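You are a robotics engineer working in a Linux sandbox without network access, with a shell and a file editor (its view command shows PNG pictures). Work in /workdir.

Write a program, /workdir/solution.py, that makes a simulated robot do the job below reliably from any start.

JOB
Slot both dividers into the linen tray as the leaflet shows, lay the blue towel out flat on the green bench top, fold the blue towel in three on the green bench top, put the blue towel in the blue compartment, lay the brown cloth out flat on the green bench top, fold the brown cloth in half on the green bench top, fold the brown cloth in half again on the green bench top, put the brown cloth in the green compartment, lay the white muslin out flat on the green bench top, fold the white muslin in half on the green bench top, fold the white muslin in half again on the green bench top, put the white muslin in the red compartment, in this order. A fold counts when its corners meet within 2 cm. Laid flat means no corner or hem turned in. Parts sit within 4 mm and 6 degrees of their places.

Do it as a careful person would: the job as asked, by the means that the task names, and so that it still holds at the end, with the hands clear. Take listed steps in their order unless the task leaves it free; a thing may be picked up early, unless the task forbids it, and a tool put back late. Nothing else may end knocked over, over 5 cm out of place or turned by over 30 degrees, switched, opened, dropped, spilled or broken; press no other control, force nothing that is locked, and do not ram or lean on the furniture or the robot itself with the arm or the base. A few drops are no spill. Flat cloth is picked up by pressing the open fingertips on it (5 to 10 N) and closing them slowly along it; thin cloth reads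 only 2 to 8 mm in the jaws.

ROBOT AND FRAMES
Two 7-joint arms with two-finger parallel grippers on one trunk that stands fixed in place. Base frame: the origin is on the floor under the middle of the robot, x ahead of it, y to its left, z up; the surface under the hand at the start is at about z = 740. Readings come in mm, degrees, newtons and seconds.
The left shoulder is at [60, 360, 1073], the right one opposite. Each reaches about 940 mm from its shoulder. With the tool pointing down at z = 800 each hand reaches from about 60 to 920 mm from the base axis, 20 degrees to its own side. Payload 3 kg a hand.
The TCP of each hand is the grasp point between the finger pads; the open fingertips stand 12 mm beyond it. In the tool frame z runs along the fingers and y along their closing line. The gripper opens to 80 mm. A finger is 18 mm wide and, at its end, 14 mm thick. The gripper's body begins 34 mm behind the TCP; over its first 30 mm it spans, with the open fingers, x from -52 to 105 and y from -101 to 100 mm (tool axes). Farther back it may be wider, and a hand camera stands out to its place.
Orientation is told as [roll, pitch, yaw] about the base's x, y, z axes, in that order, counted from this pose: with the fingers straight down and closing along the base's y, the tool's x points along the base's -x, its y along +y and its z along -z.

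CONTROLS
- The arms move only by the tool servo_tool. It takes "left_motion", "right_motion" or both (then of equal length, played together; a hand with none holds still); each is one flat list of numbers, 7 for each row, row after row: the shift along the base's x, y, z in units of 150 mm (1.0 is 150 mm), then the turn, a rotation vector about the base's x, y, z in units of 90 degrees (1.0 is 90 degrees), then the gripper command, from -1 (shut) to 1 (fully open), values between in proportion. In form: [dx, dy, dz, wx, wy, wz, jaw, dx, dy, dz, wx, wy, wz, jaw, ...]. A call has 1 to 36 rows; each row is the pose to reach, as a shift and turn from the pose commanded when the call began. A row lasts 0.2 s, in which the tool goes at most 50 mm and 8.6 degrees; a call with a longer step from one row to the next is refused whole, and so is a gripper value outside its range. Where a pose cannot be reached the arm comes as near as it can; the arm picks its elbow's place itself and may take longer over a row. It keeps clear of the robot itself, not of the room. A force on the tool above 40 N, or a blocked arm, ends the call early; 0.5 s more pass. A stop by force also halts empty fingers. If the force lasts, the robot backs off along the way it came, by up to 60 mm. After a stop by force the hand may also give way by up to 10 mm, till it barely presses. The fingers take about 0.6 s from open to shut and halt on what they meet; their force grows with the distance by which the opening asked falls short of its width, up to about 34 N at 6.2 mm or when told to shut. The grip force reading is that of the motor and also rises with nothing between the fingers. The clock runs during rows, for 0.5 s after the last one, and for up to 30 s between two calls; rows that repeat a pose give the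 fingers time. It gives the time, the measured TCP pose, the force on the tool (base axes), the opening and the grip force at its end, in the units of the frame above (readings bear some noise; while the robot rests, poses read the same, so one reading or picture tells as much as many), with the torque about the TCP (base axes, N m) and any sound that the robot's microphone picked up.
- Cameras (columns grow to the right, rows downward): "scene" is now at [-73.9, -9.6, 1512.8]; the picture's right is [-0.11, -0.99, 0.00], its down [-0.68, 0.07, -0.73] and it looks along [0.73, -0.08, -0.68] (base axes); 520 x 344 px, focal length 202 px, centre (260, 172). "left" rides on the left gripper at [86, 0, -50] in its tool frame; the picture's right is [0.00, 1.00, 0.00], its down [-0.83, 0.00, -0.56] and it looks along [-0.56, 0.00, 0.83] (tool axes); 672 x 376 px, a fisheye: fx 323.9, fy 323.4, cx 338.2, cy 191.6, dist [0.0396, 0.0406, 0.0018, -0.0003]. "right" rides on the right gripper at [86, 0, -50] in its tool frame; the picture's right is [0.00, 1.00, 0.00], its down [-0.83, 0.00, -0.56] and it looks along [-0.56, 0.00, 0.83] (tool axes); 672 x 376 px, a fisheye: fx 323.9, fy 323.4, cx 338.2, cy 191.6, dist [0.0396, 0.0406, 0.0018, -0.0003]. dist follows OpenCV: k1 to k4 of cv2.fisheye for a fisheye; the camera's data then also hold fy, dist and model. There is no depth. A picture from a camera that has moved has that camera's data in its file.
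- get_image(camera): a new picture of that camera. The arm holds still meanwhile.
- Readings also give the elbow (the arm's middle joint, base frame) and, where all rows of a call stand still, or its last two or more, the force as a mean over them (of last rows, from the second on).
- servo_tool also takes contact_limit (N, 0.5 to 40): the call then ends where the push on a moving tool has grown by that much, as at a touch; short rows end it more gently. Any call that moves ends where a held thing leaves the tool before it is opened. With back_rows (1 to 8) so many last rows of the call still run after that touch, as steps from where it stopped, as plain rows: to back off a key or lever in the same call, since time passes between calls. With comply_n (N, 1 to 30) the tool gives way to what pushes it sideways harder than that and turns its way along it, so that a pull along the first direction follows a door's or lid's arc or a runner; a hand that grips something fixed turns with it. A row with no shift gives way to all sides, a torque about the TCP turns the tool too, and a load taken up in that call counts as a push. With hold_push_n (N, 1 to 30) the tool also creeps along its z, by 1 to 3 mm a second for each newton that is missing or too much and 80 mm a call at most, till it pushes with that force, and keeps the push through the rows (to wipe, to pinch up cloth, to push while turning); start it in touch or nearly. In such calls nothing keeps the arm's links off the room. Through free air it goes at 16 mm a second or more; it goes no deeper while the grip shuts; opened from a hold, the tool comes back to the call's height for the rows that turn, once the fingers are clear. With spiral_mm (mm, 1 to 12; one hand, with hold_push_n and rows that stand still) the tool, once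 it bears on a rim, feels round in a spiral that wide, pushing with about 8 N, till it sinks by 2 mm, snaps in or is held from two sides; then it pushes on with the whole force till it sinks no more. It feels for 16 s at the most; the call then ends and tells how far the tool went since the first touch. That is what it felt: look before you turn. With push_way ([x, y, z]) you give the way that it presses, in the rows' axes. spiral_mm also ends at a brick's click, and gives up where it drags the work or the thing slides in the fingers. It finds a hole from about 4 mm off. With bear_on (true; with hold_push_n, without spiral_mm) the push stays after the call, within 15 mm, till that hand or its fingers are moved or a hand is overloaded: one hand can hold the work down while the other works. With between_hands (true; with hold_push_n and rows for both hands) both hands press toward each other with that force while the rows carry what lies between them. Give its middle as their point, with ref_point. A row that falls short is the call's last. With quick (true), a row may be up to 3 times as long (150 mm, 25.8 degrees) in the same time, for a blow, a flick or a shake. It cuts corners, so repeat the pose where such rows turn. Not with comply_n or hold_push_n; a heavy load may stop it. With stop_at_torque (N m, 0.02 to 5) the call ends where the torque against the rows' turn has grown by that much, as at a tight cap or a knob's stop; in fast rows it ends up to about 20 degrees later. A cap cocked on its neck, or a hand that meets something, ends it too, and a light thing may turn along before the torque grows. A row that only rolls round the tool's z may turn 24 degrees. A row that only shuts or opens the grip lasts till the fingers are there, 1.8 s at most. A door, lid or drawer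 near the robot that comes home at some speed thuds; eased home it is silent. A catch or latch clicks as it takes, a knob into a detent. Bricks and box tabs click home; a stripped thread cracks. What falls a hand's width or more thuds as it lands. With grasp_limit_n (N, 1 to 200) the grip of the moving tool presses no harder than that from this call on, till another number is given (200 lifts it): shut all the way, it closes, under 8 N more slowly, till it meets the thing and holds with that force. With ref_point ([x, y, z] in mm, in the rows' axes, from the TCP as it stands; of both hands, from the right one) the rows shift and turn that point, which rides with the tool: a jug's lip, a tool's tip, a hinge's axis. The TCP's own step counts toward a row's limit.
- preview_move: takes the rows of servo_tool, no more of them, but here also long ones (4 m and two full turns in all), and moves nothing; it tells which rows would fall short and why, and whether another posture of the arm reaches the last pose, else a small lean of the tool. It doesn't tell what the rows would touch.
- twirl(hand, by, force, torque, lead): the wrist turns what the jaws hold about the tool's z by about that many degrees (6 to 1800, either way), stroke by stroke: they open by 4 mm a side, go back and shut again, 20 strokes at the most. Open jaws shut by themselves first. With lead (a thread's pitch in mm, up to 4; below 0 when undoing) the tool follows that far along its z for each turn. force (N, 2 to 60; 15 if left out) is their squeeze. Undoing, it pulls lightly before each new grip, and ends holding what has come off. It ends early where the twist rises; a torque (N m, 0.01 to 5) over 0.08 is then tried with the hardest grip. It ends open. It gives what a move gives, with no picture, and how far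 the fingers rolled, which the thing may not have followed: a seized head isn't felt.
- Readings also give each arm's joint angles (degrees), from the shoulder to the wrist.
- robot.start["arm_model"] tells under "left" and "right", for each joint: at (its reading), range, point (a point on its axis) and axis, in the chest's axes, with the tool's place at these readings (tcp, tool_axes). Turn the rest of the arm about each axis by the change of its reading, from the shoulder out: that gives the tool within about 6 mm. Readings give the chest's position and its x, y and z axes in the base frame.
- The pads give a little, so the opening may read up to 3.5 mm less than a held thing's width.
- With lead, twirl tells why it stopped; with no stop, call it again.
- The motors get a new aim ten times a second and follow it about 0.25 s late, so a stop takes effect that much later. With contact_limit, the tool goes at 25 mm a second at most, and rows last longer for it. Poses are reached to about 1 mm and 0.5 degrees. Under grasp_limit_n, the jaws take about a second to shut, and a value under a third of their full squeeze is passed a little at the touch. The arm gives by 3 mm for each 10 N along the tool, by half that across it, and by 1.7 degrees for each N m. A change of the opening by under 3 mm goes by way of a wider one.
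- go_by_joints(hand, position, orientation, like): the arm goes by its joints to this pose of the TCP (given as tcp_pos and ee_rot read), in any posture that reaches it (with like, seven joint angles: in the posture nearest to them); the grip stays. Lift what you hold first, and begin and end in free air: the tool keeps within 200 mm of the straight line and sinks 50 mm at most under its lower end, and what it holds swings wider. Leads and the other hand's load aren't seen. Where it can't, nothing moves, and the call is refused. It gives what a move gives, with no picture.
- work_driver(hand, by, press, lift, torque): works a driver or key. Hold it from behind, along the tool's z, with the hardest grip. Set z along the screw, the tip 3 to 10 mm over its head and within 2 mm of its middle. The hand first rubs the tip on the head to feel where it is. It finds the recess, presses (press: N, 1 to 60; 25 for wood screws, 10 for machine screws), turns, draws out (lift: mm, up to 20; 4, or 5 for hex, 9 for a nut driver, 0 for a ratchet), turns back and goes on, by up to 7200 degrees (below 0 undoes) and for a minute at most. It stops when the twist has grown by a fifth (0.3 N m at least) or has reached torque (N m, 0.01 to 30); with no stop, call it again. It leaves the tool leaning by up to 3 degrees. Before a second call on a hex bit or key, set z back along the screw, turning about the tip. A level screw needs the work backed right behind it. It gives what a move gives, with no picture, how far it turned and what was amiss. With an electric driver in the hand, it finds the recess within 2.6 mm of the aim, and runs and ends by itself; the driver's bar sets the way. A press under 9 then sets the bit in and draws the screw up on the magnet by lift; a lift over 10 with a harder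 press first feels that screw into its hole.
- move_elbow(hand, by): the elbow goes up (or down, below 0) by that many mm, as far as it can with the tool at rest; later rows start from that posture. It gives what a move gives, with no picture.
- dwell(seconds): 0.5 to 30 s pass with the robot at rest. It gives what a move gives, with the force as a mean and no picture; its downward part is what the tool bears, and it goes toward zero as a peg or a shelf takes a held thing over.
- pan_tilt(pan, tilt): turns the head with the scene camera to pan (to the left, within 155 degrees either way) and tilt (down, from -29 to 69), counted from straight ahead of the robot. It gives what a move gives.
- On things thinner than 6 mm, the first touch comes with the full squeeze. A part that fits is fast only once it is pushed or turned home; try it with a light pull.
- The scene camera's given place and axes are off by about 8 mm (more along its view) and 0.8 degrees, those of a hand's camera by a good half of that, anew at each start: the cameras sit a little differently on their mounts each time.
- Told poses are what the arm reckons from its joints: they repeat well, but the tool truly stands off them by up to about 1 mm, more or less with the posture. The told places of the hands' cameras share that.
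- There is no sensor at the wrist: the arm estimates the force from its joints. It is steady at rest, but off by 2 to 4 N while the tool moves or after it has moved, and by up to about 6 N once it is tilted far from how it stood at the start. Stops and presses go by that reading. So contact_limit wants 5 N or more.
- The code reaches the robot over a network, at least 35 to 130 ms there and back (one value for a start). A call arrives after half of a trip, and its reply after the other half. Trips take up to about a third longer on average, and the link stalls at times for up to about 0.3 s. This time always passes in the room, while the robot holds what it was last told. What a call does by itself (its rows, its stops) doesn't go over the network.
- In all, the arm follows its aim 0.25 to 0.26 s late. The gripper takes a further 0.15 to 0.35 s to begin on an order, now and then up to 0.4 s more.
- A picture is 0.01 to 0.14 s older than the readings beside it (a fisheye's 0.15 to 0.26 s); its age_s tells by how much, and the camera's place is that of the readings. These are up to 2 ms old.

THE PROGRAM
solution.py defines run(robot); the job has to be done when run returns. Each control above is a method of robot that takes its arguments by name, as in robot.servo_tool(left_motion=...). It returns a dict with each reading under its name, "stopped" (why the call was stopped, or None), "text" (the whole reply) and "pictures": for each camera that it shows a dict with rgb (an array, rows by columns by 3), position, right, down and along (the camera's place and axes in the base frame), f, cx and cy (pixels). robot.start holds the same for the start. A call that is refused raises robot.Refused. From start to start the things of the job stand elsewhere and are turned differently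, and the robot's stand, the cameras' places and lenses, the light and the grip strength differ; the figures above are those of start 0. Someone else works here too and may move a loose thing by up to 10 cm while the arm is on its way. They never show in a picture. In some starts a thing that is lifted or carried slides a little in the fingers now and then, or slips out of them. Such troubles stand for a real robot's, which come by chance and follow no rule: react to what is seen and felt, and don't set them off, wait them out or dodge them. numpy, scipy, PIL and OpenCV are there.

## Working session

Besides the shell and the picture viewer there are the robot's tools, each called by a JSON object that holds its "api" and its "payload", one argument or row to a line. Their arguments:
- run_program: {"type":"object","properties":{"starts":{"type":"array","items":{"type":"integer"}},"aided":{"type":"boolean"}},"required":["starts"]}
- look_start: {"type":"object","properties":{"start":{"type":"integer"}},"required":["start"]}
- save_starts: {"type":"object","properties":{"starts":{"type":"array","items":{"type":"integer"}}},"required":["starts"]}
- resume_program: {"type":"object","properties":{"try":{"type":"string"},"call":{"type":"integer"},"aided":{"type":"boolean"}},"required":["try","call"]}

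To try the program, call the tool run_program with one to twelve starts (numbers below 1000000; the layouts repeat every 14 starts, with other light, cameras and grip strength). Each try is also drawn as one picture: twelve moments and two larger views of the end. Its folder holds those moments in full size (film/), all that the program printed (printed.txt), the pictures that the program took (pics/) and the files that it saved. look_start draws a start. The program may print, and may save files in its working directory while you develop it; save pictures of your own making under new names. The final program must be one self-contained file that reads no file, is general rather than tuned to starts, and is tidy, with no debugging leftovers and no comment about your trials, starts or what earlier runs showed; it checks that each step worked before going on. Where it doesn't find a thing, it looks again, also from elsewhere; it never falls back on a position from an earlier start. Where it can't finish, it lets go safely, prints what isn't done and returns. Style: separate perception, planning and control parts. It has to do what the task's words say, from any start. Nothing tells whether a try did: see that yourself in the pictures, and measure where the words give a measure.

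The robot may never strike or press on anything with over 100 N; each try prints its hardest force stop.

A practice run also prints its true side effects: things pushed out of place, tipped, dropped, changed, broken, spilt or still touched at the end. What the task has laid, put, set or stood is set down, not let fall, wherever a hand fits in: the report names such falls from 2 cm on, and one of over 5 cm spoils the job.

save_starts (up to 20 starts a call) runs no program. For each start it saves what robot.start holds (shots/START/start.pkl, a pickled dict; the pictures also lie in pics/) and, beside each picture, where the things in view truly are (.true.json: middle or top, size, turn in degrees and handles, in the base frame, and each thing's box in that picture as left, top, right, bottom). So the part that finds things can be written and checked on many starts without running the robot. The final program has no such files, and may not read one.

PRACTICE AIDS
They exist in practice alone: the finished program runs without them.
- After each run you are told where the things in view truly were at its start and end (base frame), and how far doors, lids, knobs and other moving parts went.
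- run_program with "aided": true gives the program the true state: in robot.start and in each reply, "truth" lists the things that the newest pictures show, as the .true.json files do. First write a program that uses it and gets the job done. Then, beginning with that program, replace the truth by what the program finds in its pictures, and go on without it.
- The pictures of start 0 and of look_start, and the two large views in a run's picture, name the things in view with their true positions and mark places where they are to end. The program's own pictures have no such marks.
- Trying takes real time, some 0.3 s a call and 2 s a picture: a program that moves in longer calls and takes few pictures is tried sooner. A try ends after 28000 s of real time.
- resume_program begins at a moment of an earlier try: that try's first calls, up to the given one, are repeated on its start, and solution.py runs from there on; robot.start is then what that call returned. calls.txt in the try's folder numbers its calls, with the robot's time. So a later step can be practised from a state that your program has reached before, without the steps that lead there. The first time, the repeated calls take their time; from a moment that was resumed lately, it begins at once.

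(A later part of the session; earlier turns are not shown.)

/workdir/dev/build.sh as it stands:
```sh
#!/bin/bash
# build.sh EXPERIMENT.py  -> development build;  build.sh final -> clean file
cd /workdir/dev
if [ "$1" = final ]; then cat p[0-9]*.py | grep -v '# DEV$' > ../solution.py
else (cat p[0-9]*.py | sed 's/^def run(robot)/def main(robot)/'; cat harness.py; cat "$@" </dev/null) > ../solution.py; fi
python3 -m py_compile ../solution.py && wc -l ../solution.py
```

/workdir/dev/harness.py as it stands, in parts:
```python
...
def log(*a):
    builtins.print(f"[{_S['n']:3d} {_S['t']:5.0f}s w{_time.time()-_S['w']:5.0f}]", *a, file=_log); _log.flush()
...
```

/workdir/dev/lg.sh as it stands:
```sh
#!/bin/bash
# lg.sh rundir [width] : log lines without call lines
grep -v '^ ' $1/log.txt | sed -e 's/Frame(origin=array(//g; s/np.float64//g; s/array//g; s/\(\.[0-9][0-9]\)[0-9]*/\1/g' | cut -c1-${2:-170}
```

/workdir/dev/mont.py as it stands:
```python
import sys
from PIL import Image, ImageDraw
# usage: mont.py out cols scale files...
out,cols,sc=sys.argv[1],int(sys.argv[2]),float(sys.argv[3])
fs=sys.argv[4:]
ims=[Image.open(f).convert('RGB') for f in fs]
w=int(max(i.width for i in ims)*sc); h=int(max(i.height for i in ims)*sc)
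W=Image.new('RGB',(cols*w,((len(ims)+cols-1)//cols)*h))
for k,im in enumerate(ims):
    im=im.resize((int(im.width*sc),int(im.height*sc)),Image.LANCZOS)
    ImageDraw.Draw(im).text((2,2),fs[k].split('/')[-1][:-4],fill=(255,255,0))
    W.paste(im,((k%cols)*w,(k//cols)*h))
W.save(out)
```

{"api": "run_program", "payload": {
  "starts": [10,9,4,2],
  "aided": true
}}

```text
start 10: the program ran to its end; ended at 74 s after 125 calls; force stops 0; side effects: none; picture: runs/011_start10/film.png
truly, at the start (base frame, mm): long divider middle [739.0, -344.0, 761.0], turned -87.0 degrees; short divider middle [907.0, -209.0, 761.0], turned 9.0 degrees; blue towel middle [645.0, -164.0, 758.0], its own corners [[707.0, -63.0, 742.0], [617.0, -109.0, 741.0], [588.0, -194.0, 785.0], [688.0, -234.0, 741.0]], 26% lying open; green bench top top [913.0, -195.0, 740.0], turned -90.0 degrees; blue compartment top [756.0, -666.0, 746.0], turned -90.0 degrees; brown cloth middle [732.0, 77.0, 756.0], its own corners [[802.0, 107.0, 741.0], [715.0, 141.0, 772.0], [626.0, 65.0, 741.0], [825.0, -15.0, 742.0]], 34% lying open; green compartment top [847.0, -483.0, 746.0], turned -90.0 degrees; white muslin middle [708.0, 318.0, 756.0], its own corners [[767.0, 334.0, 741.0], [712.0, 359.0, 741.0], [592.0, 333.0, 742.0], [772.0, 222.0, 741.0]], 33% lying open; red compartment top [664.0, -483.0, 746.0], turned -90.0 degrees
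truly, at the end (base frame, mm): long divider middle [739.0, -344.0, 761.0], turned -87.0 degrees; short divider middle [907.0, -209.0, 761.0], turned 9.0 degrees; blue towel middle [755.0, -657.0, 767.0], its own corners [[835.0, -597.0, 751.0], [730.0, -579.0, 747.0], [670.0, -704.0, 747.0], [792.0, -702.0, 747.0]], 19% lying open; green bench top top [913.0, -195.0, 740.0], turned -90.0 degrees; blue compartment top [756.0, -666.0, 746.0], turned -90.0 degrees; brown cloth middle [722.0, -59.0, 746.0], its own corners [[697.0, 104.0, 741.0], [849.0, -49.0, 741.0], [677.0, -230.0, 748.0], [696.0, 41.0, 743.0]], 50% lying open; green compartment top [847.0, -483.0, 746.0], turned -90.0 degrees; white muslin middle [708.0, 318.0, 756.0], its own corners [[767.0, 334.0, 741.0], [712.0, 359.0, 741.0], [592.0, 333.0, 742.0], [772.0, 222.0, 741.0]], 33% lying open; red compartment top [664.0, -483.0, 746.0], turned -90.0 degrees; gift box left back ear middle [624.0, -155.0, 581.0], turned to 0.0 degrees (shut 90.0, open 0.0); gift box left side middle [623.0, -257.0, 581.0], turned to 0.0 degrees (shut 90.0, open 0.0); gift box left lid wing middle [634.0, -54.0, 581.0], turned to 0.0 degrees (shut 90.0, open 0.0); gift box left front ear middle [623.0, -359.0, 581.0], turned to -0.0 degrees (shut 90.0, open 0.0); linen tray middle [756.0, -575.0, 760.0], turned -90.0 degrees
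truly, parts that move: gift box left front ear turns from 90 (shut) to 0 (open) degrees: -0 at the start, -0 to -0 on the way, -0 at the end; gift box left side turns from 90 (shut) to 0 (open) degrees: 0 at the start, 0 to 0 on the way, 0 at the end; gift box left back ear turns from 90 (shut) to 0 (open) degrees: 0 at the start, 0 to 0 on the way, 0 at the end; gift box left lid wing turns from 90 (shut) to 0 (open) degrees: 0 at the start, 0 to 0 on the way, 0 at the end
^^^^^^^
  File "solution.py", line 730, in views_from
    self.arms.travel({hand: drawn_into_reach(hand, pose) for hand, pose in poses.items()})
    ~~~~~~~~~~~~~~~~^^^^^^^^^^^^^^^^^^^^^^^^^^^^^^^^^^^^^^^^^^^^^^^^^^^^^^^^^^^^^^^^^^^^^^
  File "solution.py", line 707, in travel
    self.go({hand: [path[i] for i in useful] for hand, path in paths.items()}, FAST, settle=2)
    ~~~~~~~^^^^^^^^^^^^^^^^^^^^^^^^^^^^^^^^^^^^^^^^^^^^^^^^^^^^^^^^^^^^^^^^^^^^^^^^^^^^^^^^^^^
  File "solution.py", line 682, in go
    raise Setback(f"the {hand} hand fell short")
<run_path>.Setback: the left hand fell short

start 9: the program ran to its end; ended at 58 s after 36 calls; force stops 0; side effects: none; picture: runs/011_start9/film.png
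truly, at the start (base frame, mm): long divider middle [749.0, -235.0, 761.0], turned -92.0 degrees; short divider middle [856.0, -101.0, 761.0], turned -23.0 degrees; blue towel middle [726.0, -78.0, 758.0], its own corners [[799.0, 28.0, 749.0], [699.0, -31.0, 741.0], [679.0, -116.0, 788.0], [784.0, -156.0, 741.0]], 29% lying open; green bench top top [913.0, -95.0, 740.0], turned -90.0 degrees; blue compartment top [756.0, -566.0, 746.0], turned -90.0 degrees; brown cloth middle [770.0, 180.0, 758.0], its own corners [[854.0, 245.0, 745.0], [758.0, 256.0, 773.0], [723.0, 196.0, 741.0], [852.0, 79.0, 741.0]], 31% lying open; green compartment top [847.0, -383.0, 746.0], turned -90.0 degrees; white muslin middle [719.0, 424.0, 755.0], its own corners [[772.0, 436.0, 741.0], [704.0, 466.0, 752.0], [572.0, 409.0, 744.0], [797.0, 357.0, 741.0]], 37% lying open; red compartment top [664.0, -383.0, 746.0], turned -90.0 degrees; linen tray middle [756.0, -475.0, 760.0], turned -90.0 degrees
truly, at the end (base frame, mm): long divider middle [749.0, -242.0, 761.0], turned -90.0 degrees; short divider middle [856.0, -101.0, 761.0], turned -23.0 degrees; blue towel middle [764.0, -565.0, 776.0], its own corners [[853.0, -519.0, 754.0], [704.0, -561.0, 747.0], [644.0, -562.0, 749.0], [765.0, -622.0, 747.0]], 17% lying open; green bench top top [913.0, -95.0, 740.0], turned -90.0 degrees; blue compartment top [756.0, -566.0, 746.0], turned -90.0 degrees; brown cloth middle [717.0, -161.0, 755.0], its own corners [[729.0, -51.0, 751.0], [630.0, -112.0, 741.0], [706.0, -151.0, 743.0], [770.0, -106.0, 741.0]], 24% lying open; green compartment top [847.0, -383.0, 746.0], turned -90.0 degrees; white muslin middle [719.0, 424.0, 755.0], its own corners [[772.0, 436.0, 741.0], [704.0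, 466.0, 752.0], [572.0, 409.0, 744.0], [797.0, 357.0, 741.0]], 37% lying open; red compartment top [664.0, -383.0, 746.0], turned -90.0 degrees; gift box left side middle [623.0, -157.0, 581.0], turned to 0.0 degrees (shut 90.0, open 0.0); gift box left front ear middle [623.0, -259.0, 581.0], turned to -0.0 degrees (shut 90.0, open 0.0); linen tray middle [756.0, -475.0, 760.0], turned -90.0 degrees; gift box left back ear middle [624.0, -55.0, 581.0], turned to 0.0 degrees (shut 90.0, open 0.0); gift box left lid wing middle [634.0, 46.0, 581.0], turned to 0.0 degrees (shut 90.0, open 0.0); tray leaflet middle [1118.0, -206.0, 873.0], turned -87.0 degrees
truly, parts that move: gift box left front ear turns from 90 (shut) to 0 (open) degrees: -0 at the start, -0 to -0 on the way, -0 at the end; gift box left side turns from 90 (shut) to 0 (open) degrees: 0 at the start, 0 to 0 on the way, 0 at the end; gift box left back ear turns from 90 (shut) to 0 (open) degrees: 0 at the start, 0 to 0 on the way, 0 at the end; gift box left lid wing turns from 90 (shut) to 0 (open) degrees: 0 at the start, 0 to 0 on the way, 0 at the end
^^^^^^^
  File "solution.py", line 730, in views_from
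    self.arms.travel({hand: drawn_into_reach(hand, pose) for hand, pose in poses.items()})
    ~~~~~~~~~~~~~~~~^^^^^^^^^^^^^^^^^^^^^^^^^^^^^^^^^^^^^^^^^^^^^^^^^^^^^^^^^^^^^^^^^^^^^^
  File "solution.py", line 707, in travel
    self.go({hand: [path[i] for i in useful] for hand, path in paths.items()}, FAST, settle=2)
    ~~~~~~~^^^^^^^^^^^^^^^^^^^^^^^^^^^^^^^^^^^^^^^^^^^^^^^^^^^^^^^^^^^^^^^^^^^^^^^^^^^^^^^^^^^
  File "solution.py", line 682, in go
    raise Setback(f"the {hand} hand fell short")
<run_path>.Setback: the left hand fell short

start 4: the program ran to its end; ended at 50 s after 35 calls; force stops 0; side effects: none; picture: runs/011_start4/film.png
truly, at the start (base frame, mm): long divider middle [781.0, -344.0, 761.0], turned -96.0 degrees; short divider middle [909.0, -158.0, 761.0], turned 16.0 degrees; blue towel middle [677.0, -174.0, 758.0], its own corners [[745.0, -74.0, 741.0], [649.0, -130.0, 741.0], [614.0, -191.0, 782.0], [779.0, -253.0, 741.0]], 27% lying open; green bench top top [913.0, -195.0, 740.0], turned -90.0 degrees; blue compartment top [756.0, -666.0, 746.0], turned -90.0 degrees; brown cloth middle [820.0, 72.0, 756.0], its own corners [[867.0, 102.0, 741.0], [813.0, 166.0, 772.0], [714.0, 77.0, 741.0], [894.0, -38.0, 742.0]], 35% lying open; green compartment top [847.0, -483.0, 746.0], turned -90.0 degrees; white muslin middle [707.0, 315.0, 755.0], its own corners [[767.0, 330.0, 741.0], [709.0, 364.0, 742.0], [562.0, 316.0, 741.0], [773.0, 213.0, 741.0]], 40% lying open; red compartment top [664.0, -483.0, 746.0], turned -90.0 degrees; linen tray middle [756.0, -575.0, 760.0], turned -90.0 degrees
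truly, at the end (base frame, mm): long divider middle [781.0, -344.0, 761.0], turned -96.0 degrees; short divider middle [909.0, -158.0, 761.0], turned 16.0 degrees; blue towel middle [766.0, -672.0, 769.0], its own corners [[851.0, -628.0, 747.0], [698.0, -617.0, 748.0], [657.0, -639.0, 747.0], [775.0, -733.0, 747.0]], 18% lying open; green bench top top [913.0, -195.0, 740.0], turned -90.0 degrees; blue compartment top [756.0, -666.0, 746.0], turned -90.0 degrees; brown cloth middle [722.0, -51.0, 749.0], its own corners [[716.0, 126.0, 741.0], [680.0, -37.0, 741.0], [670.0, -206.0, 743.0], [733.0, -25.0, 741.0]], 44% lying open; green compartment top [847.0, -483.0, 746.0], turned -90.0 degrees; white muslin middle [707.0, 315.0, 755.0], its own corners [[767.0, 330.0, 741.0], [709.0, 364.0, 742.0], [562.0, 316.0, 741.0], [773.0, 213.0, 741.0]], 40% lying open; red compartment top [664.0, -483.0, 746.0], turned -90.0 degrees; gift box left back ear middle [624.0, -155.0, 581.0], turned to 0.0 degrees (shut 90.0, open 0.0); gift box left side middle [623.0, -257.0, 581.0], turned to 0.0 degrees (shut 90.0, open 0.0); gift box left lid wing middle [634.0, -54.0, 581.0], turned to 0.0 degrees (shut 90.0, open 0.0); gift box left front ear middle [623.0, -359.0, 581.0], turned to -0.0 degrees (shut 90.0, open 0.0); tray leaflet middle [1089.0, -260.0, 873.0], turned -91.0 degrees; linen tray middle [756.0, -575.0, 760.0], turned -90.0 degrees
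truly, parts that move: gift box left front ear turns from 90 (shut) to 0 (open) degrees: -0 at the start, -0 to -0 on the way, -0 at the end; gift box left side turns from 90 (shut) to 0 (open) degrees: 0 at the start, 0 to 0 on the way, 0 at the end; gift box left back ear turns from 90 (shut) to 0 (open) degrees: 0 at the start, 0 to 0 on the way, 0 at the end; gift box left lid wing turns from 90 (shut) to 0 (open) degrees: 0 at the start, 0 to 0 on the way, 0 at the end
^^^^^^^
  File "solution.py", line 730, in views_from
    self.arms.travel({hand: drawn_into_reach(hand, pose) for hand, pose in poses.items()})
    ~~~~~~~~~~~~~~~~^^^^^^^^^^^^^^^^^^^^^^^^^^^^^^^^^^^^^^^^^^^^^^^^^^^^^^^^^^^^^^^^^^^^^^
  File "solution.py", line 707, in travel
    self.go({hand: [path[i] for i in useful] for hand, path in paths.items()}, FAST, settle=2)
    ~~~~~~~^^^^^^^^^^^^^^^^^^^^^^^^^^^^^^^^^^^^^^^^^^^^^^^^^^^^^^^^^^^^^^^^^^^^^^^^^^^^^^^^^^^
  File "solution.py", line 682, in go
    raise Setback(f"the {hand} hand fell short")
<run_path>.Setback: the left hand fell short

start 2: the program ran to its end; ended at 50 s after 35 calls; force stops 0; side effects: none; picture: runs/011_start2/film.png
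truly, at the start (base frame, mm): long divider middle [787.0, -335.0, 761.0], turned -88.0 degrees; short divider middle [913.0, -191.0, 761.0], turned -23.0 degrees; blue towel middle [672.0, -175.0, 756.0], its own corners [[741.0, -86.0, 741.0], [646.0, -120.0, 741.0], [622.0, -197.0, 794.0], [769.0, -284.0, 741.0]], 28% lying open; green bench top top [913.0, -195.0, 740.0], turned -90.0 degrees; blue compartment top [756.0, -666.0, 746.0], turned -90.0 degrees; brown cloth middle [796.0, 91.0, 755.0], its own corners [[876.0, 143.0, 741.0], [755.0, 180.0, 768.0], [690.0, 69.0, 741.0], [893.0, -3.0, 742.0]], 38% lying open; green compartment top [847.0, -483.0, 746.0], turned -90.0 degrees; white muslin middle [714.0, 287.0, 755.0], its own corners [[792.0, 309.0, 741.0], [724.0, 347.0, 749.0], [572.0, 301.0, 741.0], [772.0, 172.0, 741.0]], 40% lying open; red compartment top [664.0, -483.0, 746.0], turned -90.0 degrees
truly, at the end (base frame, mm): long divider middle [787.0, -335.0, 761.0], turned -88.0 degrees; short divider middle [913.0, -191.0, 761.0], turned -23.0 degrees; blue towel middle [758.0, -666.0, 768.0], its own corners [[838.0, -619.0, 747.0], [702.0, -655.0, 747.0], [661.0, -615.0, 747.0], [799.0, -720.0, 747.0]], 18% lying open; green bench top top [913.0, -195.0, 740.0], turned -90.0 degrees; blue compartment top [756.0, -666.0, 746.0], turned -90.0 degrees; brown cloth middle [694.0, -40.0, 746.0], its own corners [[648.0, 121.0, 741.0], [801.0, -19.0, 741.0], [662.0, -204.0, 746.0], [714.0, 54.0, 747.0]], 45% lying open; green compartment top [847.0, -483.0, 746.0], turned -90.0 degrees; white muslin middle [714.0, 287.0, 755.0], its own corners [[792.0, 309.0, 741.0], [724.0, 347.0, 749.0], [572.0, 301.0, 741.0], [772.0, 172.0, 741.0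]], 40% lying open; red compartment top [664.0, -483.0, 746.0], turned -90.0 degrees; gift box left back ear middle [624.0, -155.0, 581.0], turned to 0.0 degrees (shut 90.0, open 0.0); gift box left side middle [623.0, -257.0, 581.0], turned to 0.0 degrees (shut 90.0, open 0.0); gift box left lid wing middle [634.0, -54.0, 581.0], turned to 0.0 degrees (shut 90.0, open 0.0); gift box left front ear middle [623.0, -359.0, 581.0], turned to -0.0 degrees (shut 90.0, open 0.0); linen tray middle [756.0, -575.0, 760.0], turned -90.0 degrees
truly, parts that move: gift box left front ear turns from 90 (shut) to 0 (open) degrees: -0 at the start, -0 to -0 on the way, -0 at the end; gift box left side turns from 90 (shut) to 0 (open) degrees: 0 at the start, 0 to 0 on the way, 0 at the end; gift box left back ear turns from 90 (shut) to 0 (open) degrees: 0 at the start, 0 to 0 on the way, 0 at the end; gift box left lid wing turns from 90 (shut) to 0 (open) degrees: 0 at the start, 0 to 0 on the way, 0 at the end
^^^^^^^
  File "solution.py", line 730, in views_from
    self.arms.travel({hand: drawn_into_reach(hand, pose) for hand, pose in poses.items()})
    ~~~~~~~~~~~~~~~~^^^^^^^^^^^^^^^^^^^^^^^^^^^^^^^^^^^^^^^^^^^^^^^^^^^^^^^^^^^^^^^^^^^^^^
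  File "solution.py", line 707, in travel
    self.go({hand: [path[i] for i in useful] for hand, path in paths.items()}, FAST, settle=2)
    ~~~~~~~^^^^^^^^^^^^^^^^^^^^^^^^^^^^^^^^^^^^^^^^^^^^^^^^^^^^^^^^^^^^^^^^^^^^^^^^^^^^^^^^^^^
  File "solution.py", line 682, in go
    raise Setback(f"the {hand} hand fell short")
<run_path>.Setback: the left hand fell short
```

```bash
cd /workdir
dev/lg.sh runs/011_start10 330 | grep CLEAR | cut -c20-330; for s in 10 9; do grep '^   \.' runs/011_start$s/log.txt | tail -9 | cut -c1-230; done; python3 dev/mont.py v/m.png 2 0.5 runs/011_start10/film/$(ls runs/011_start10/film | tail -1); ls runs/011_start10/film
```

```text
 CLEAR 0 0 90 77.5 left hand would fall short: row 4 (row 4: the arm would meet the other arm; short by 10.0 mm and 0.0 degrees; another posture of the arm reaches the last pose) right hand would fall short: row 4 (row 4: the arm would meet the other arm; short by 12.0 mm and 0.
 CLEAR 0 0 30 165.0 right hand would fall short: row 4 (row 4: the arm would meet the other arm; short by 31.0 mm and 0.0 degrees; another posture of the arm reaches the last pose)
 CLEAR -45 45 90 77.5 left hand would fall short: row 4 (row 4: the arm would meet the other arm; short by 10.0 mm and 0.0 degrees; another posture of the arm reaches the last pose) right hand would fall short: row 4 (row 4: the arm would meet the other arm; short by 12.0 mm and 0.
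 CLEAR -45 45 30 200.0 left hand would fall short: row 4 (row 4: the arm would meet the other arm; short by 13.0 mm and 0.0 degrees; another posture of the arm reaches the last pose) right hand would fall short: row 4 (row 4: the arm would meet the other arm; short by 12.0 mm and 0.
 CLEAR 45 -45 90 77.5 left hand would fall short: row 4 (row 4: the arm would meet the other arm; short by 12.0 mm and 0.0 degrees; another posture of the arm reaches the last pose) right hand would fall short: row 4 (row 4: the arm would meet the other arm; short by 12.0 mm and 0.
 CLEAR 45 -45 30 156.25 right hand would fall short: row 4 (row 4: the arm would meet the other arm; short by 22.0 mm and 0.0 degrees; another posture of the arm reaches the last pose)
 CLEAR -80 90 90 77.5 left hand would fall short: row 4 (row 4: the arm would meet the other arm; short by 10.0 mm and 0.0 degrees; another posture of the arm reaches the last pose) right hand would fall short: row 4 (row 4: the arm would meet the other arm; short by 12.0 mm and 0.
 CLEAR -80 90 30 340 left hand would fall short: row 3 (row 3: the arm is stretched; short by 4.0 mm and 0.0 degrees; another posture of the arm reaches the last pose)
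 CLEAR 90 90 90 147.5 left hand would fall short: row 4 (row 4: the arm would meet the other arm; short by 15.0 mm and 0.0 degrees; another posture of the arm reaches the last pose)
 CLEAR 90 90 30 191.25 left hand would fall short: row 4 (row 4: the arm would meet the other arm; short by 23.0 mm and 0.0 degrees; another posture of the arm reaches the last pose) right hand would fall short: row 4 (row 4: the arm would meet the other arm; short by 12.0 mm and 0.
 CLEAR 90 -90 90 165.0 left hand would fall short: row 4 (row 4: the arm would meet the other arm; short by 10.0 mm and 0.0 degrees; another posture of the arm reaches the last pose) right hand would fall short: row 4 (row 4: the arm would meet the other arm; short by 20.0 mm and 0.
 CLEAR 90 -90 30 191.25 left hand would fall short: row 4 (row 4: the arm would meet the other arm; short by 23.0 mm and 0.0 degrees; another posture of the arm reaches the last pose) right hand would fall short: row 4 (row 4: the arm would meet the other arm; short by 12.0 mm and 0.
 CLEAR 135 45 90 217.5 left hand would fall short: row 4 (row 4: joint 7 at its end (1 is at the shoulder); short by 4.0 mm and 0.0 degrees; another posture of the arm reaches the last pose)
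 CLEAR 135 45 30 340 left hand would fall short: row 3, 4 (row 3: joint 7 at its end (1 is at the shoulder); short by 120.0 mm and 0.0 degrees; another posture of the arm reaches the last pose)
 CLEAR 180 180 90 340 right hand would fall short: row 2, 3, 4 (row 2: joint 2, 7 at its end (1 is at the shoulder); short by 2.0 mm and 34.0 degrees; another posture of the arm reaches the last pose)
 CLEAR 180 180 30 340 left hand would fall short: row 3 (row 3: the arm is stretched; short by 4.0 mm and 0.0 degrees; another posture of the arm reaches the last pose) right hand would fall short: row 2, 3, 4 (row 2: joint 2, 7 at its end (1 is at the shoulder); short by 2.0 mm an
   .  37   59.7 7 {'quick': True} l[651.6  50.4 815.4][ 0.  0. 17.] F[-1.  1. -1.] w31.5 g0 
   .  38   60.9 3  l[652.8  50.4 755.9][ 0.  0. 17.] F[-2.  1. -0.] w31.5 g0 
   .  39   62.1 3 {'hold_push_n': 7, 'push_way': [0, 0, -1]} l[653.6  49.6 753.3][-0.  0. 17.] F[-3.  2.  8.] w31.3 g0 
   .  40   63.4 1  l[653.9  49.6 753.5][-0. -0. 17.] F[0. 1. 7.] w1.6 g44 
   .  41   66.5 13  l[ 688.1  198.1 1130.2][ 0.  0. 17.] F[1. 2. 1.] w1.6 g44 
   .  42   70.3 15  l[ 689.8 -197.8  760.1][-15.  -9.  18.] F[-1.  0. -2.] w1.6 g44 
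   .  43   71.5 1  l[ 690.1 -197.6  761.5][-15.  -9.  18.] F[-2. -1.  2.] w35.5 g0 
   .  44   72.5 2  l[ 690.  -197.2  829.6][-15.  -9.  18.] F[-1.  2. -1.] w35.6 g0 
   .  45   74.2 8 {'quick': True} l[ 691.1 -168.   912.7][-13.  -7.  16.] F[-3.  2.  1.] w79.9 g0 r[ 703.9 -152.  1148.3][ 0. 16.  0.] F[-1.  1.  0.] w79.6 g0 
   .  28   37.8 3  l[746.4 188.5 756.5][  0.  -0. -19.] F[-1. -0. -1.] w32.3 g0 
   .  29   39.0 3 {'hold_push_n': 7, 'push_way': [0, 0, -1]} l[747.3 188.1 754.4][  0.  -0. -19.] F[-2.  2.  8.] w32.3 g0 
   .  30   44.6 1  l[747.5 188.1 754.6][  0.  -0. -19.] F[-1.  1.  6.] w4.2 g8 
   .  31   46.9 2  l[747.6 188.2 754.8][  0.  -0. -19.] F[-0.  1.  1.] w2.1 g31 
   .  32   50.1 13  l[ 688.2  197.5 1130. ][  0.   0. -19.] F[-1.  1.  1.] w2.1 g31 
   .  33   53.9 15  l[ 690.5 -197.5  760.7][ -7. -16. -18.] F[-0.  1. -1.] w2.1 g31 
   .  34   55.1 1  l[ 690.5 -197.4  761. ][ -7. -16. -18.] F[ 0. -1.  0.] w35.9 g0 
   .  35   56.1 2  l[ 690.2 -196.7  829.4][ -7. -16. -18.] F[-0.  0. -2.] w36.1 g0 
   .  36   58.3 8 {'quick': True} l[ 691.6 -167.6  912.3][ -7. -13. -16.] F[ 0.  0. -2.] w79.8 g0 r[ 704.3 -151.2 1149.5][-0. 16.  0.] F[-0.  1. -1.] w79.8 g0 
00_0s.png
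01_7s.png
02_16s.png
03_21s.png
04_28s.png
05_34s.png
06_46s.png
07_52s.png
08_57s.png
09_63s.png
10_70s.png
11_74s.png
```

View /workdir/runs/011_start10/film.png

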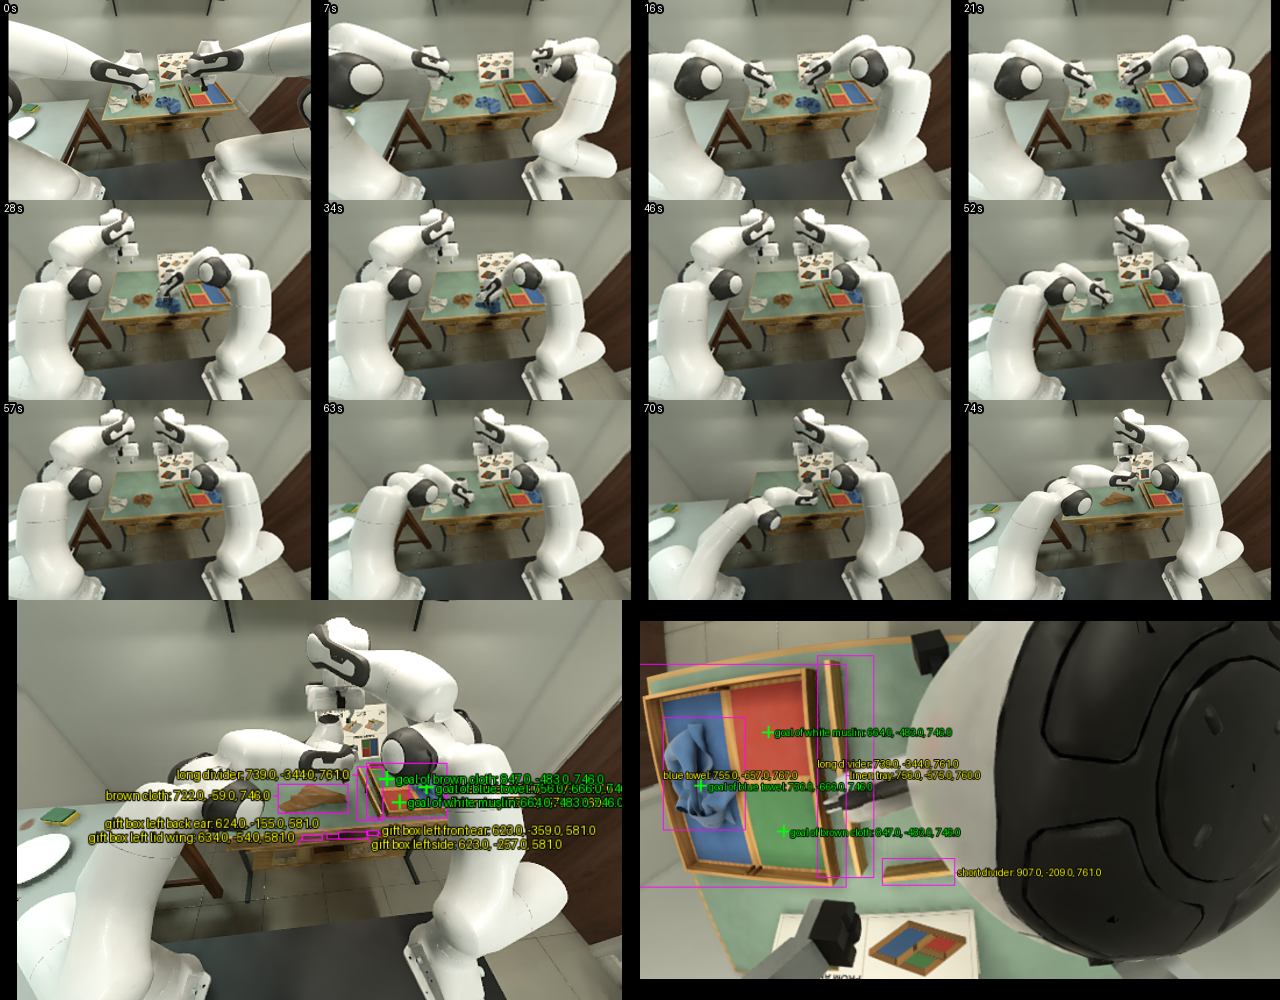

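```bash
cd /workdir; ls -la . dev; ls runs
```

```text
.:
total 88
drwxr-xr-x  9 agent agent  4096 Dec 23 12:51 .
drwxr-xr-x 22 root  root   4096 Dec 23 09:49 ..
drwxr-xr-x  2 agent agent  4096 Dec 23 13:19 __pycache__
drwxr-xr-x  2 agent agent  4096 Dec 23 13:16 dev
drwxr-xr-x  2 agent agent  4096 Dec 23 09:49 pics
drwxr-xr-x 44 agent agent  4096 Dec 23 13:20 runs
drwxr-xr-x 16 agent agent  4096 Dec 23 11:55 shots
-rw-r--r--  1 agent agent 47748 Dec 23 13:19 solution.py
drwxr-xr-x  3 agent agent  4096 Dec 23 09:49 start0
drwxr-xr-x  2 agent agent  4096 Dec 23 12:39 v

dev:
total 128
drwxr-xr-x 2 agent agent 4096 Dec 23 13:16 .
drwxr-xr-x 9 agent agent 4096 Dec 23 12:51 ..
-rw-r--r-- 1 agent agent 4419 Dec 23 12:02 base0.py
-rwxr-xr-x 1 agent agent  367 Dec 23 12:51 build.sh
-rw-r--r-- 1 agent agent  252 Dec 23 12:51 e_div.py
-rw-r--r-- 1 agent agent 3389 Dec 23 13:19 e_lib.py
-rw-r--r-- 1 agent agent 4248 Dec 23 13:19 e_sq.py
-rw-r--r-- 1 agent agent 2126 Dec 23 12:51 harness.py
-rwxr-xr-x 1 agent agent  206 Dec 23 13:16 lg.sh
-rw-r--r-- 1 agent agent  566 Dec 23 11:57 mont.py
-rw-r--r-- 1 agent agent  677 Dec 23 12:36 off.py
-rw-r--r-- 1 agent agent 1553 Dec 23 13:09 p0_head.py
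-rw-r--r-- 1 agent agent 1489 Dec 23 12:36 p1_geom.py
-rw-r--r-- 1 agent agent 8752 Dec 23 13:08 p2a_view.py
-rw-r--r-- 1 agent agent 7993 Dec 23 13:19 p2b_tray.py
-rw-r--r-- 1 agent agent 5437 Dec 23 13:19 p3a_pose.py
-rw-r--r-- 1 agent agent 6209 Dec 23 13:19 p4a_arms.py
-rw-r--r-- 1 agent agent 6552 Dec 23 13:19 p5a_job.py
-rw-r--r-- 1 agent agent 1448 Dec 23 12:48 t_cal.py
-rw-r--r-- 1 agent agent 1522 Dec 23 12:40 t_cal2.py
-rw-r--r-- 1 agent agent  477 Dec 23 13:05 t_cal3.py
-rw-r--r-- 1 agent agent 1196 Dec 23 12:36 t_col.py
-rw-r--r-- 1 agent agent 1211 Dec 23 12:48 t_div.py
-rw-r--r-- 1 agent agent  708 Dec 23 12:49 t_div2.py
002_start0
003_start0
003_start3
003_start6
004_start0
004_start3
004_start6
005_start0
005_start1
005_start2
005_start3
005_start4
005_start5
005_start6
005_start7
006_start2
006_start7
007_start1
007_start3
007_start5
007_start7
008_start0
008_start1
008_start12
008_start13
008_start3
008_start8
009_start0
009_start1
009_start12
009_start13
009_start5
009_start8
010_start1
010_start13
010_start3
010_start5
010_start8
011_start10
011_start2
011_start4
011_start9
```

```bash
cd /workdir/dev; cat p0_head.py p1_geom.py p2a_view.py
```

```text
"""Fit the dividers into the linen tray, then spread, fold and stow three cloths.

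Lengths are in mm, angles in degrees, forces in N; places are in the robot's base frame.
The file has four parts: geometry, perception, planning and control. The job follows them.
"""
import itertools
from dataclasses import dataclass, replace

import cv2
import numpy as np
from scipy import ndimage
from scipy.optimize import least_squares
from scipy.spatial.transform import Rotation

# The robot
HANDS = ("left", "right")
SIDE = {"left": 1.0, "right": -1.0}
SHOULDER = {"left": np.array([60.0, 360.0, 1073.0]), "right": np.array([60.0, -360.0, 1073.0])}
WRIST_REACH, WRIST_BEHIND_TCP, WRIST_ASIDE = 715.0, 207.0, 88.0
YAW_RANGE = {"left": (-80.0, 225.0), "right": (-100.0, 205.0)}
FINGERTIP, FULLY_OPEN = 12.0, 80.0
CAMERA_IN_TOOL, CAMERA_SQUINT = np.array([86.0, 0.0, -50.0]), 34.0

# The bench, the tray and its dividers
BENCH_Z, BENCH_WIDTH = 740.0, 1176.0
TRAY_HALF, TRAY_INNER_HALF = 186.0, 178.0
TRAY_FLOOR_Z, TRAY_RIM_Z = BENCH_Z + 6.0, BENCH_Z + 40.0
PATCH_NEAR, PATCH_FAR = 12.0, 171.0
COMPARTMENT_MIDDLE = 91.5
DIVIDER_THICKNESS, DIVIDER_HEIGHT = 10.0, 42.0


@dataclass(frozen=True)
class Divider:
    """A divider, its place in the tray's frame, and where along it the fingers may hold it."""
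    name: str
    length: float
    place: tuple
    turn: float
    holds: tuple


DIVIDERS = (Divider("long divider", 354.0, (0.0, 0.0), 0.0, (28.0, -28.0)),
            Divider("short divider", 171.0, (0.0, COMPARTMENT_MIDDLE), 90.0, (0, 25, -25, 45, -45)))


# ----------------------------------------------------------------------------------------------
# Geometry
# ----------------------------------------------------------------------------------------------

UP = np.array([0.0, 0.0, 1.0])
FINGERS_DOWN = np.diag([-1.0, 1.0, -1.0])


def unit(v):
    v = np.asarray(v, float)
    return v / max(np.linalg.norm(v), 1e-9)


def heading(degrees):
    return np.array([np.cos(np.radians(degrees)), np.sin(np.radians(degrees))])


def bearing(v):
    return float(np.degrees(np.arctan2(v[1], v[0])))


def left_of(v):
    return np.array([-v[1], v[0]])


def wrap(angle, period=360.0):
    return (angle + period / 2) % period - period / 2


def dist(a, b):
    return float(np.linalg.norm(np.asarray(a, float) - np.asarray(b, float)))


def at_height(xy, z):
    xy = np.asarray(xy, float)
    return np.concatenate([xy[..., :2], np.full(xy.shape[:-1] + (1,), z)], axis=-1)


def rotation(vector_degrees):
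    return Rotation.from_rotvec(np.asarray(vector_degrees, float), degrees=True).as_matrix()


@dataclass
class Frame:
    """A place and a turn in the plane of the bench."""
    origin: np.ndarray
    yaw: float

    def world(self, local):
        local, x = np.asarray(local, float), heading(self.yaw)
        return self.origin + local[..., :1] * x + local[..., 1:2] * left_of(x)

    def local(self, world):
        x = heading(self.yaw)
        return (np.asarray(world, float)[..., :2] - self.origin) @ np.array([x, left_of(x)]).T


# ----------------------------------------------------------------------------------------------
# Perception
# ----------------------------------------------------------------------------------------------

# Colours as log(red/green), log(blue/green), counted from the green of the bench top.
TINT = {"bench": (0.0, 0.0), "wood": (0.40, -0.34), "red patch": (0.92, -0.05),
        "green patch": (-0.26, -0.28), "blue patch": (-0.21, 0.45),
        "blue": (-0.17, 0.41), "brown": (0.43, -0.33), "white": (0.17, 0.04)}


class Camera:
    """What has been learnt of a camera: the errors of its told pose, and its colour cast.

    `mount` holds a shift and a turn in the camera's axes, then the arm's tilt about x and y.
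    """
    MOUNT_SPREAD = (4.0, 4.0, 4.0, 0.45, 0.45, 0.45, 0.3, 0.3)

    def __init__(self):
        self.mount = np.zeros(8)
        self.bench_chroma = np.zeros(2)

    def learn_cast(self, view):
        self.bench_chroma = np.zeros(2)
        rgb, shown = view.sample(Grid(550, 1000, -450, 450, 4.0).points(BENCH_Z))
        tints, commonest = view.tint(rgb[shown]), np.array([-0.19, -0.10])
        for radius in (0.2, 0.12, 0.08, 0.06):
            near = np.linalg.norm(tints - commonest, axis=1) < radius
            if near.sum() > 50:
                commonest = np.median(tints[near], axis=0)
        self.bench_chroma = commonest


class View:
    """One picture, and the mapping between it and the room."""

    def __init__(self, picture, camera, opening=None):
        self.picture, self.camera = picture, camera
        self.told_axes = Rotation.from_matrix(
            np.array([picture[k] for k in ("right", "down", "along")], float).T).as_matrix()
        self.rgb = np.asarray(picture["rgb"], np.float32)
        self.free = self._outside_fingers(opening)

    @property
    def position(self):
        return self.picture["position"] + self.told_axes @ self.camera.mount[:3]

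    def _pixels(self, in_camera):
        p = self.picture
        radius = np.maximum(np.hypot(in_camera[..., 0], in_camera[..., 1]), 1e-9)
        angle = np.minimum(np.arctan2(radius, in_camera[..., 2]), 1.5)
        if p.get("model") == "fisheye":
            bent = angle * np.polyval(list(p["dist"])[::-1] + [1.0], angle ** 2)
        else:
            bent = np.tan(angle)
        focal = np.array([p["f"], p.get("fy", p["f"])])
        return in_camera[..., :2] * (bent / radius)[..., None] * focal + [p["cx"], p["cy"]]

    def project(self, points):
        mount = self.camera.mount
        axes = rotation([*mount[6:], 0.0]) @ self.told_axes @ rotation(mount[3:6])
        return self._pixels((points - self.position) @ axes) - 0.5

    def slid_to(self, points, z):
        """Where the lines of sight through these points cross a height."""
        rays = points - self.position
        return self.position + rays * (z - self.position[2]) / rays[..., 2:]

    def _outside_fingers(self, opening):
        free = np.ones(self.rgb.shape[:2], np.uint8)
        if opening is not None:
            camera_axes = np.array([[0, 1, 0], [-0.83, 0, -0.56], [-0.56, 0, 0.83]]).T
            for side in (-1, 1):
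                box = [(x, side * (opening / 2 + y), z) for x in (-16, 16)
                       for y, z in ((-8, 16), (22, 16), (42, -36), (-8, -36))]
                outline = self._pixels((np.array(box) - CAMERA_IN_TOOL) @ camera_axes)
                cv2.fillConvexPoly(free, cv2.convexHull(outline.astype(np.int32)), 0)
        free[[0, -1], :] = free[:, [0, -1]] = 0
        return free

    def sample(self, points):
        """Colours at a 2-D array of points in the room, and which of them the picture shows."""
        x, y = np.moveaxis(self.project(points).astype(np.float32), -1, 0)
        return (cv2.remap(self.rgb, x, y, cv2.INTER_LINEAR),
                cv2.remap(self.free, x, y, cv2.INTER_NEAREST) > 0)

    def tint(self, rgb):
        """Colour ratios, which are much the same in light and in shade."""
        log = np.log(rgb + 4.0)
        return log[..., ::2] - log[..., 1:2] - self.camera.bench_chroma

    def coloured(self, points, name, tolerance):
        rgb, shown = self.sample(points)
        tints = self.tint(cv2.blur(rgb, (3, 3)))
        return shown & (np.linalg.norm(tints - TINT[name], axis=-1) < tolerance)


class Grid:
    """A level raster: rows run along x, columns along y."""

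    def __init__(self, x0, x1, y0, y1, step):
        self.first, self.step = np.array([x0, y0], float), step
        self.xy = np.stack(np.meshgrid(np.arange(x0, x1, step), np.arange(y0, y1, step),
                                       indexing="ij"), axis=-1).astype(float)

    @classmethod
    def around(cls, xy, half, step):
        return cls(xy[0] - half, xy[0] + half, xy[1] - half, xy[1] + half, step)

    def points(self, z):
        return at_height(self.xy, z)

    def at(self, raster, xy):
        cell = np.moveaxis((np.asarray(xy) - self.first) / self.step, -1, 0)
        return ndimage.map_coordinates(raster.astype(np.float32), cell, order=1)


def blobs(mask, least=1):
    """The connected parts of a mask, largest first."""
    count, labels, stats, _ = cv2.connectedComponentsWithStats(mask.astype(np.uint8))
    order = 1 + np.argsort(-stats[1:count, cv2.CC_STAT_AREA])
    return [labels == i for i in order if stats[i, cv2.CC_STAT_AREA] >= least]


def opened(mask, size):
    disc = cv2.getStructuringElement(cv2.MORPH_ELLIPSE, (size, size))
    return cv2.morphologyEx(mask.astype(np.uint8), cv2.MORPH_OPEN, disc) > 0


def find_edges(view, points, outward, inside, outside, search):
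    """Look along `outward` from each point for the step between two colours.

    Gives which points have such a step, and the pixels of those steps.
    """
    pixel = np.median(np.linalg.norm(points - view.position, axis=1)) / view.picture["f"]
    offsets = np.arange(-search - 3 * pixel, search + 3 * pixel, pixel / 4)
    lines = points[:, None] + offsets[:, None] * outward[:, None]
    rgb, shown = view.sample(lines)
    change = np.subtract(TINT[outside], TINT[inside])
    share = (view.tint(rgb) - TINT[inside]) @ change / (change @ change)
    slope = ndimage.gaussian_filter1d(np.clip(share, -0.2, 1.2), 4, axis=1, order=1)
    rows = np.arange(len(points))
    peak = 10 + np.argmax(slope[:, 10:-10], axis=1)
    before, after = rgb[rows, peak - 10], rgb[rows, peak + 10]
    found = (shown[rows, peak - 10] & shown[rows, peak + 10]
             & (np.linalg.norm(view.tint(before) - TINT[inside], axis=1) < 0.22)
             & (np.linalg.norm(view.tint(after) - TINT[outside], axis=1) < 0.35))
    across = rgb[rows[:, None], peak[:, None] + np.arange(-10, 11)] - before[:, None]
    step = after - before
    mixed = np.einsum("nkc,nc->nk", across, step) / (np.sum(step ** 2, axis=1)[:, None] + 1e-6)
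    where = offsets[peak] + (0.5 - mixed).sum(axis=1) * pixel / 4
    found &= np.abs(where - offsets[peak]) < 1.5 * pixel
    return found, view.project(points + where[:, None] * outward)[found]


def along_edges(edges, spacing):
    """Points on (start, end) edges with their normals, which point to the edge's right."""
    points, normals = [], []
    for start, end in np.asarray(edges, float):
        count = max(int(dist(start, end) / spacing), 2)
        points += list(start + np.linspace(0.06, 0.94, count)[:, None] * (end - start))
        normals += [-left_of(unit(end - start))] * count
    return np.array(points), np.array(normals)


def box_edges(x0, x1, y0, y1):
    corners = [(x0, y0), (x1, y0), (x1, y1), (x0, y1)]
    return list(zip(corners, corners[1:] + corners[:1]))


class EdgeMatch:
    """Points of a model's edges, paired with the edges that one view shows."""

    def __init__(self, view, frame, z, local, normals, inside, outside, search):
        self.view, self.z, self.local, self.pixels, self.normals = view, z, local[:0], None, None
        if len(local) == 0:
            return
        points = at_height(frame.world(local), z)
        outward = at_height(frame.world(normals) - frame.origin, 0.0)
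        found, self.pixels = find_edges(view, points, outward, inside, outside, search)
        tangent = view.project(points + np.cross(UP, outward)) - view.project(points)
        tangent = tangent[found] / np.linalg.norm(tangent[found], axis=1, keepdims=True)
        self.local, self.normals = local[found], tangent[:, ::-1] * [1, -1]

    def errors(self, frame):
        if len(self.local) == 0:
            return np.zeros(0)
        pixels = self.view.project(at_height(frame.world(self.local), self.z))
        return np.sum((pixels - self.pixels) * self.normals, axis=1)


def robust_fit(errors, start, scale):
    return least_squares(errors, start, loss="cauchy", f_scale=scale, max_nfev=25).x
```

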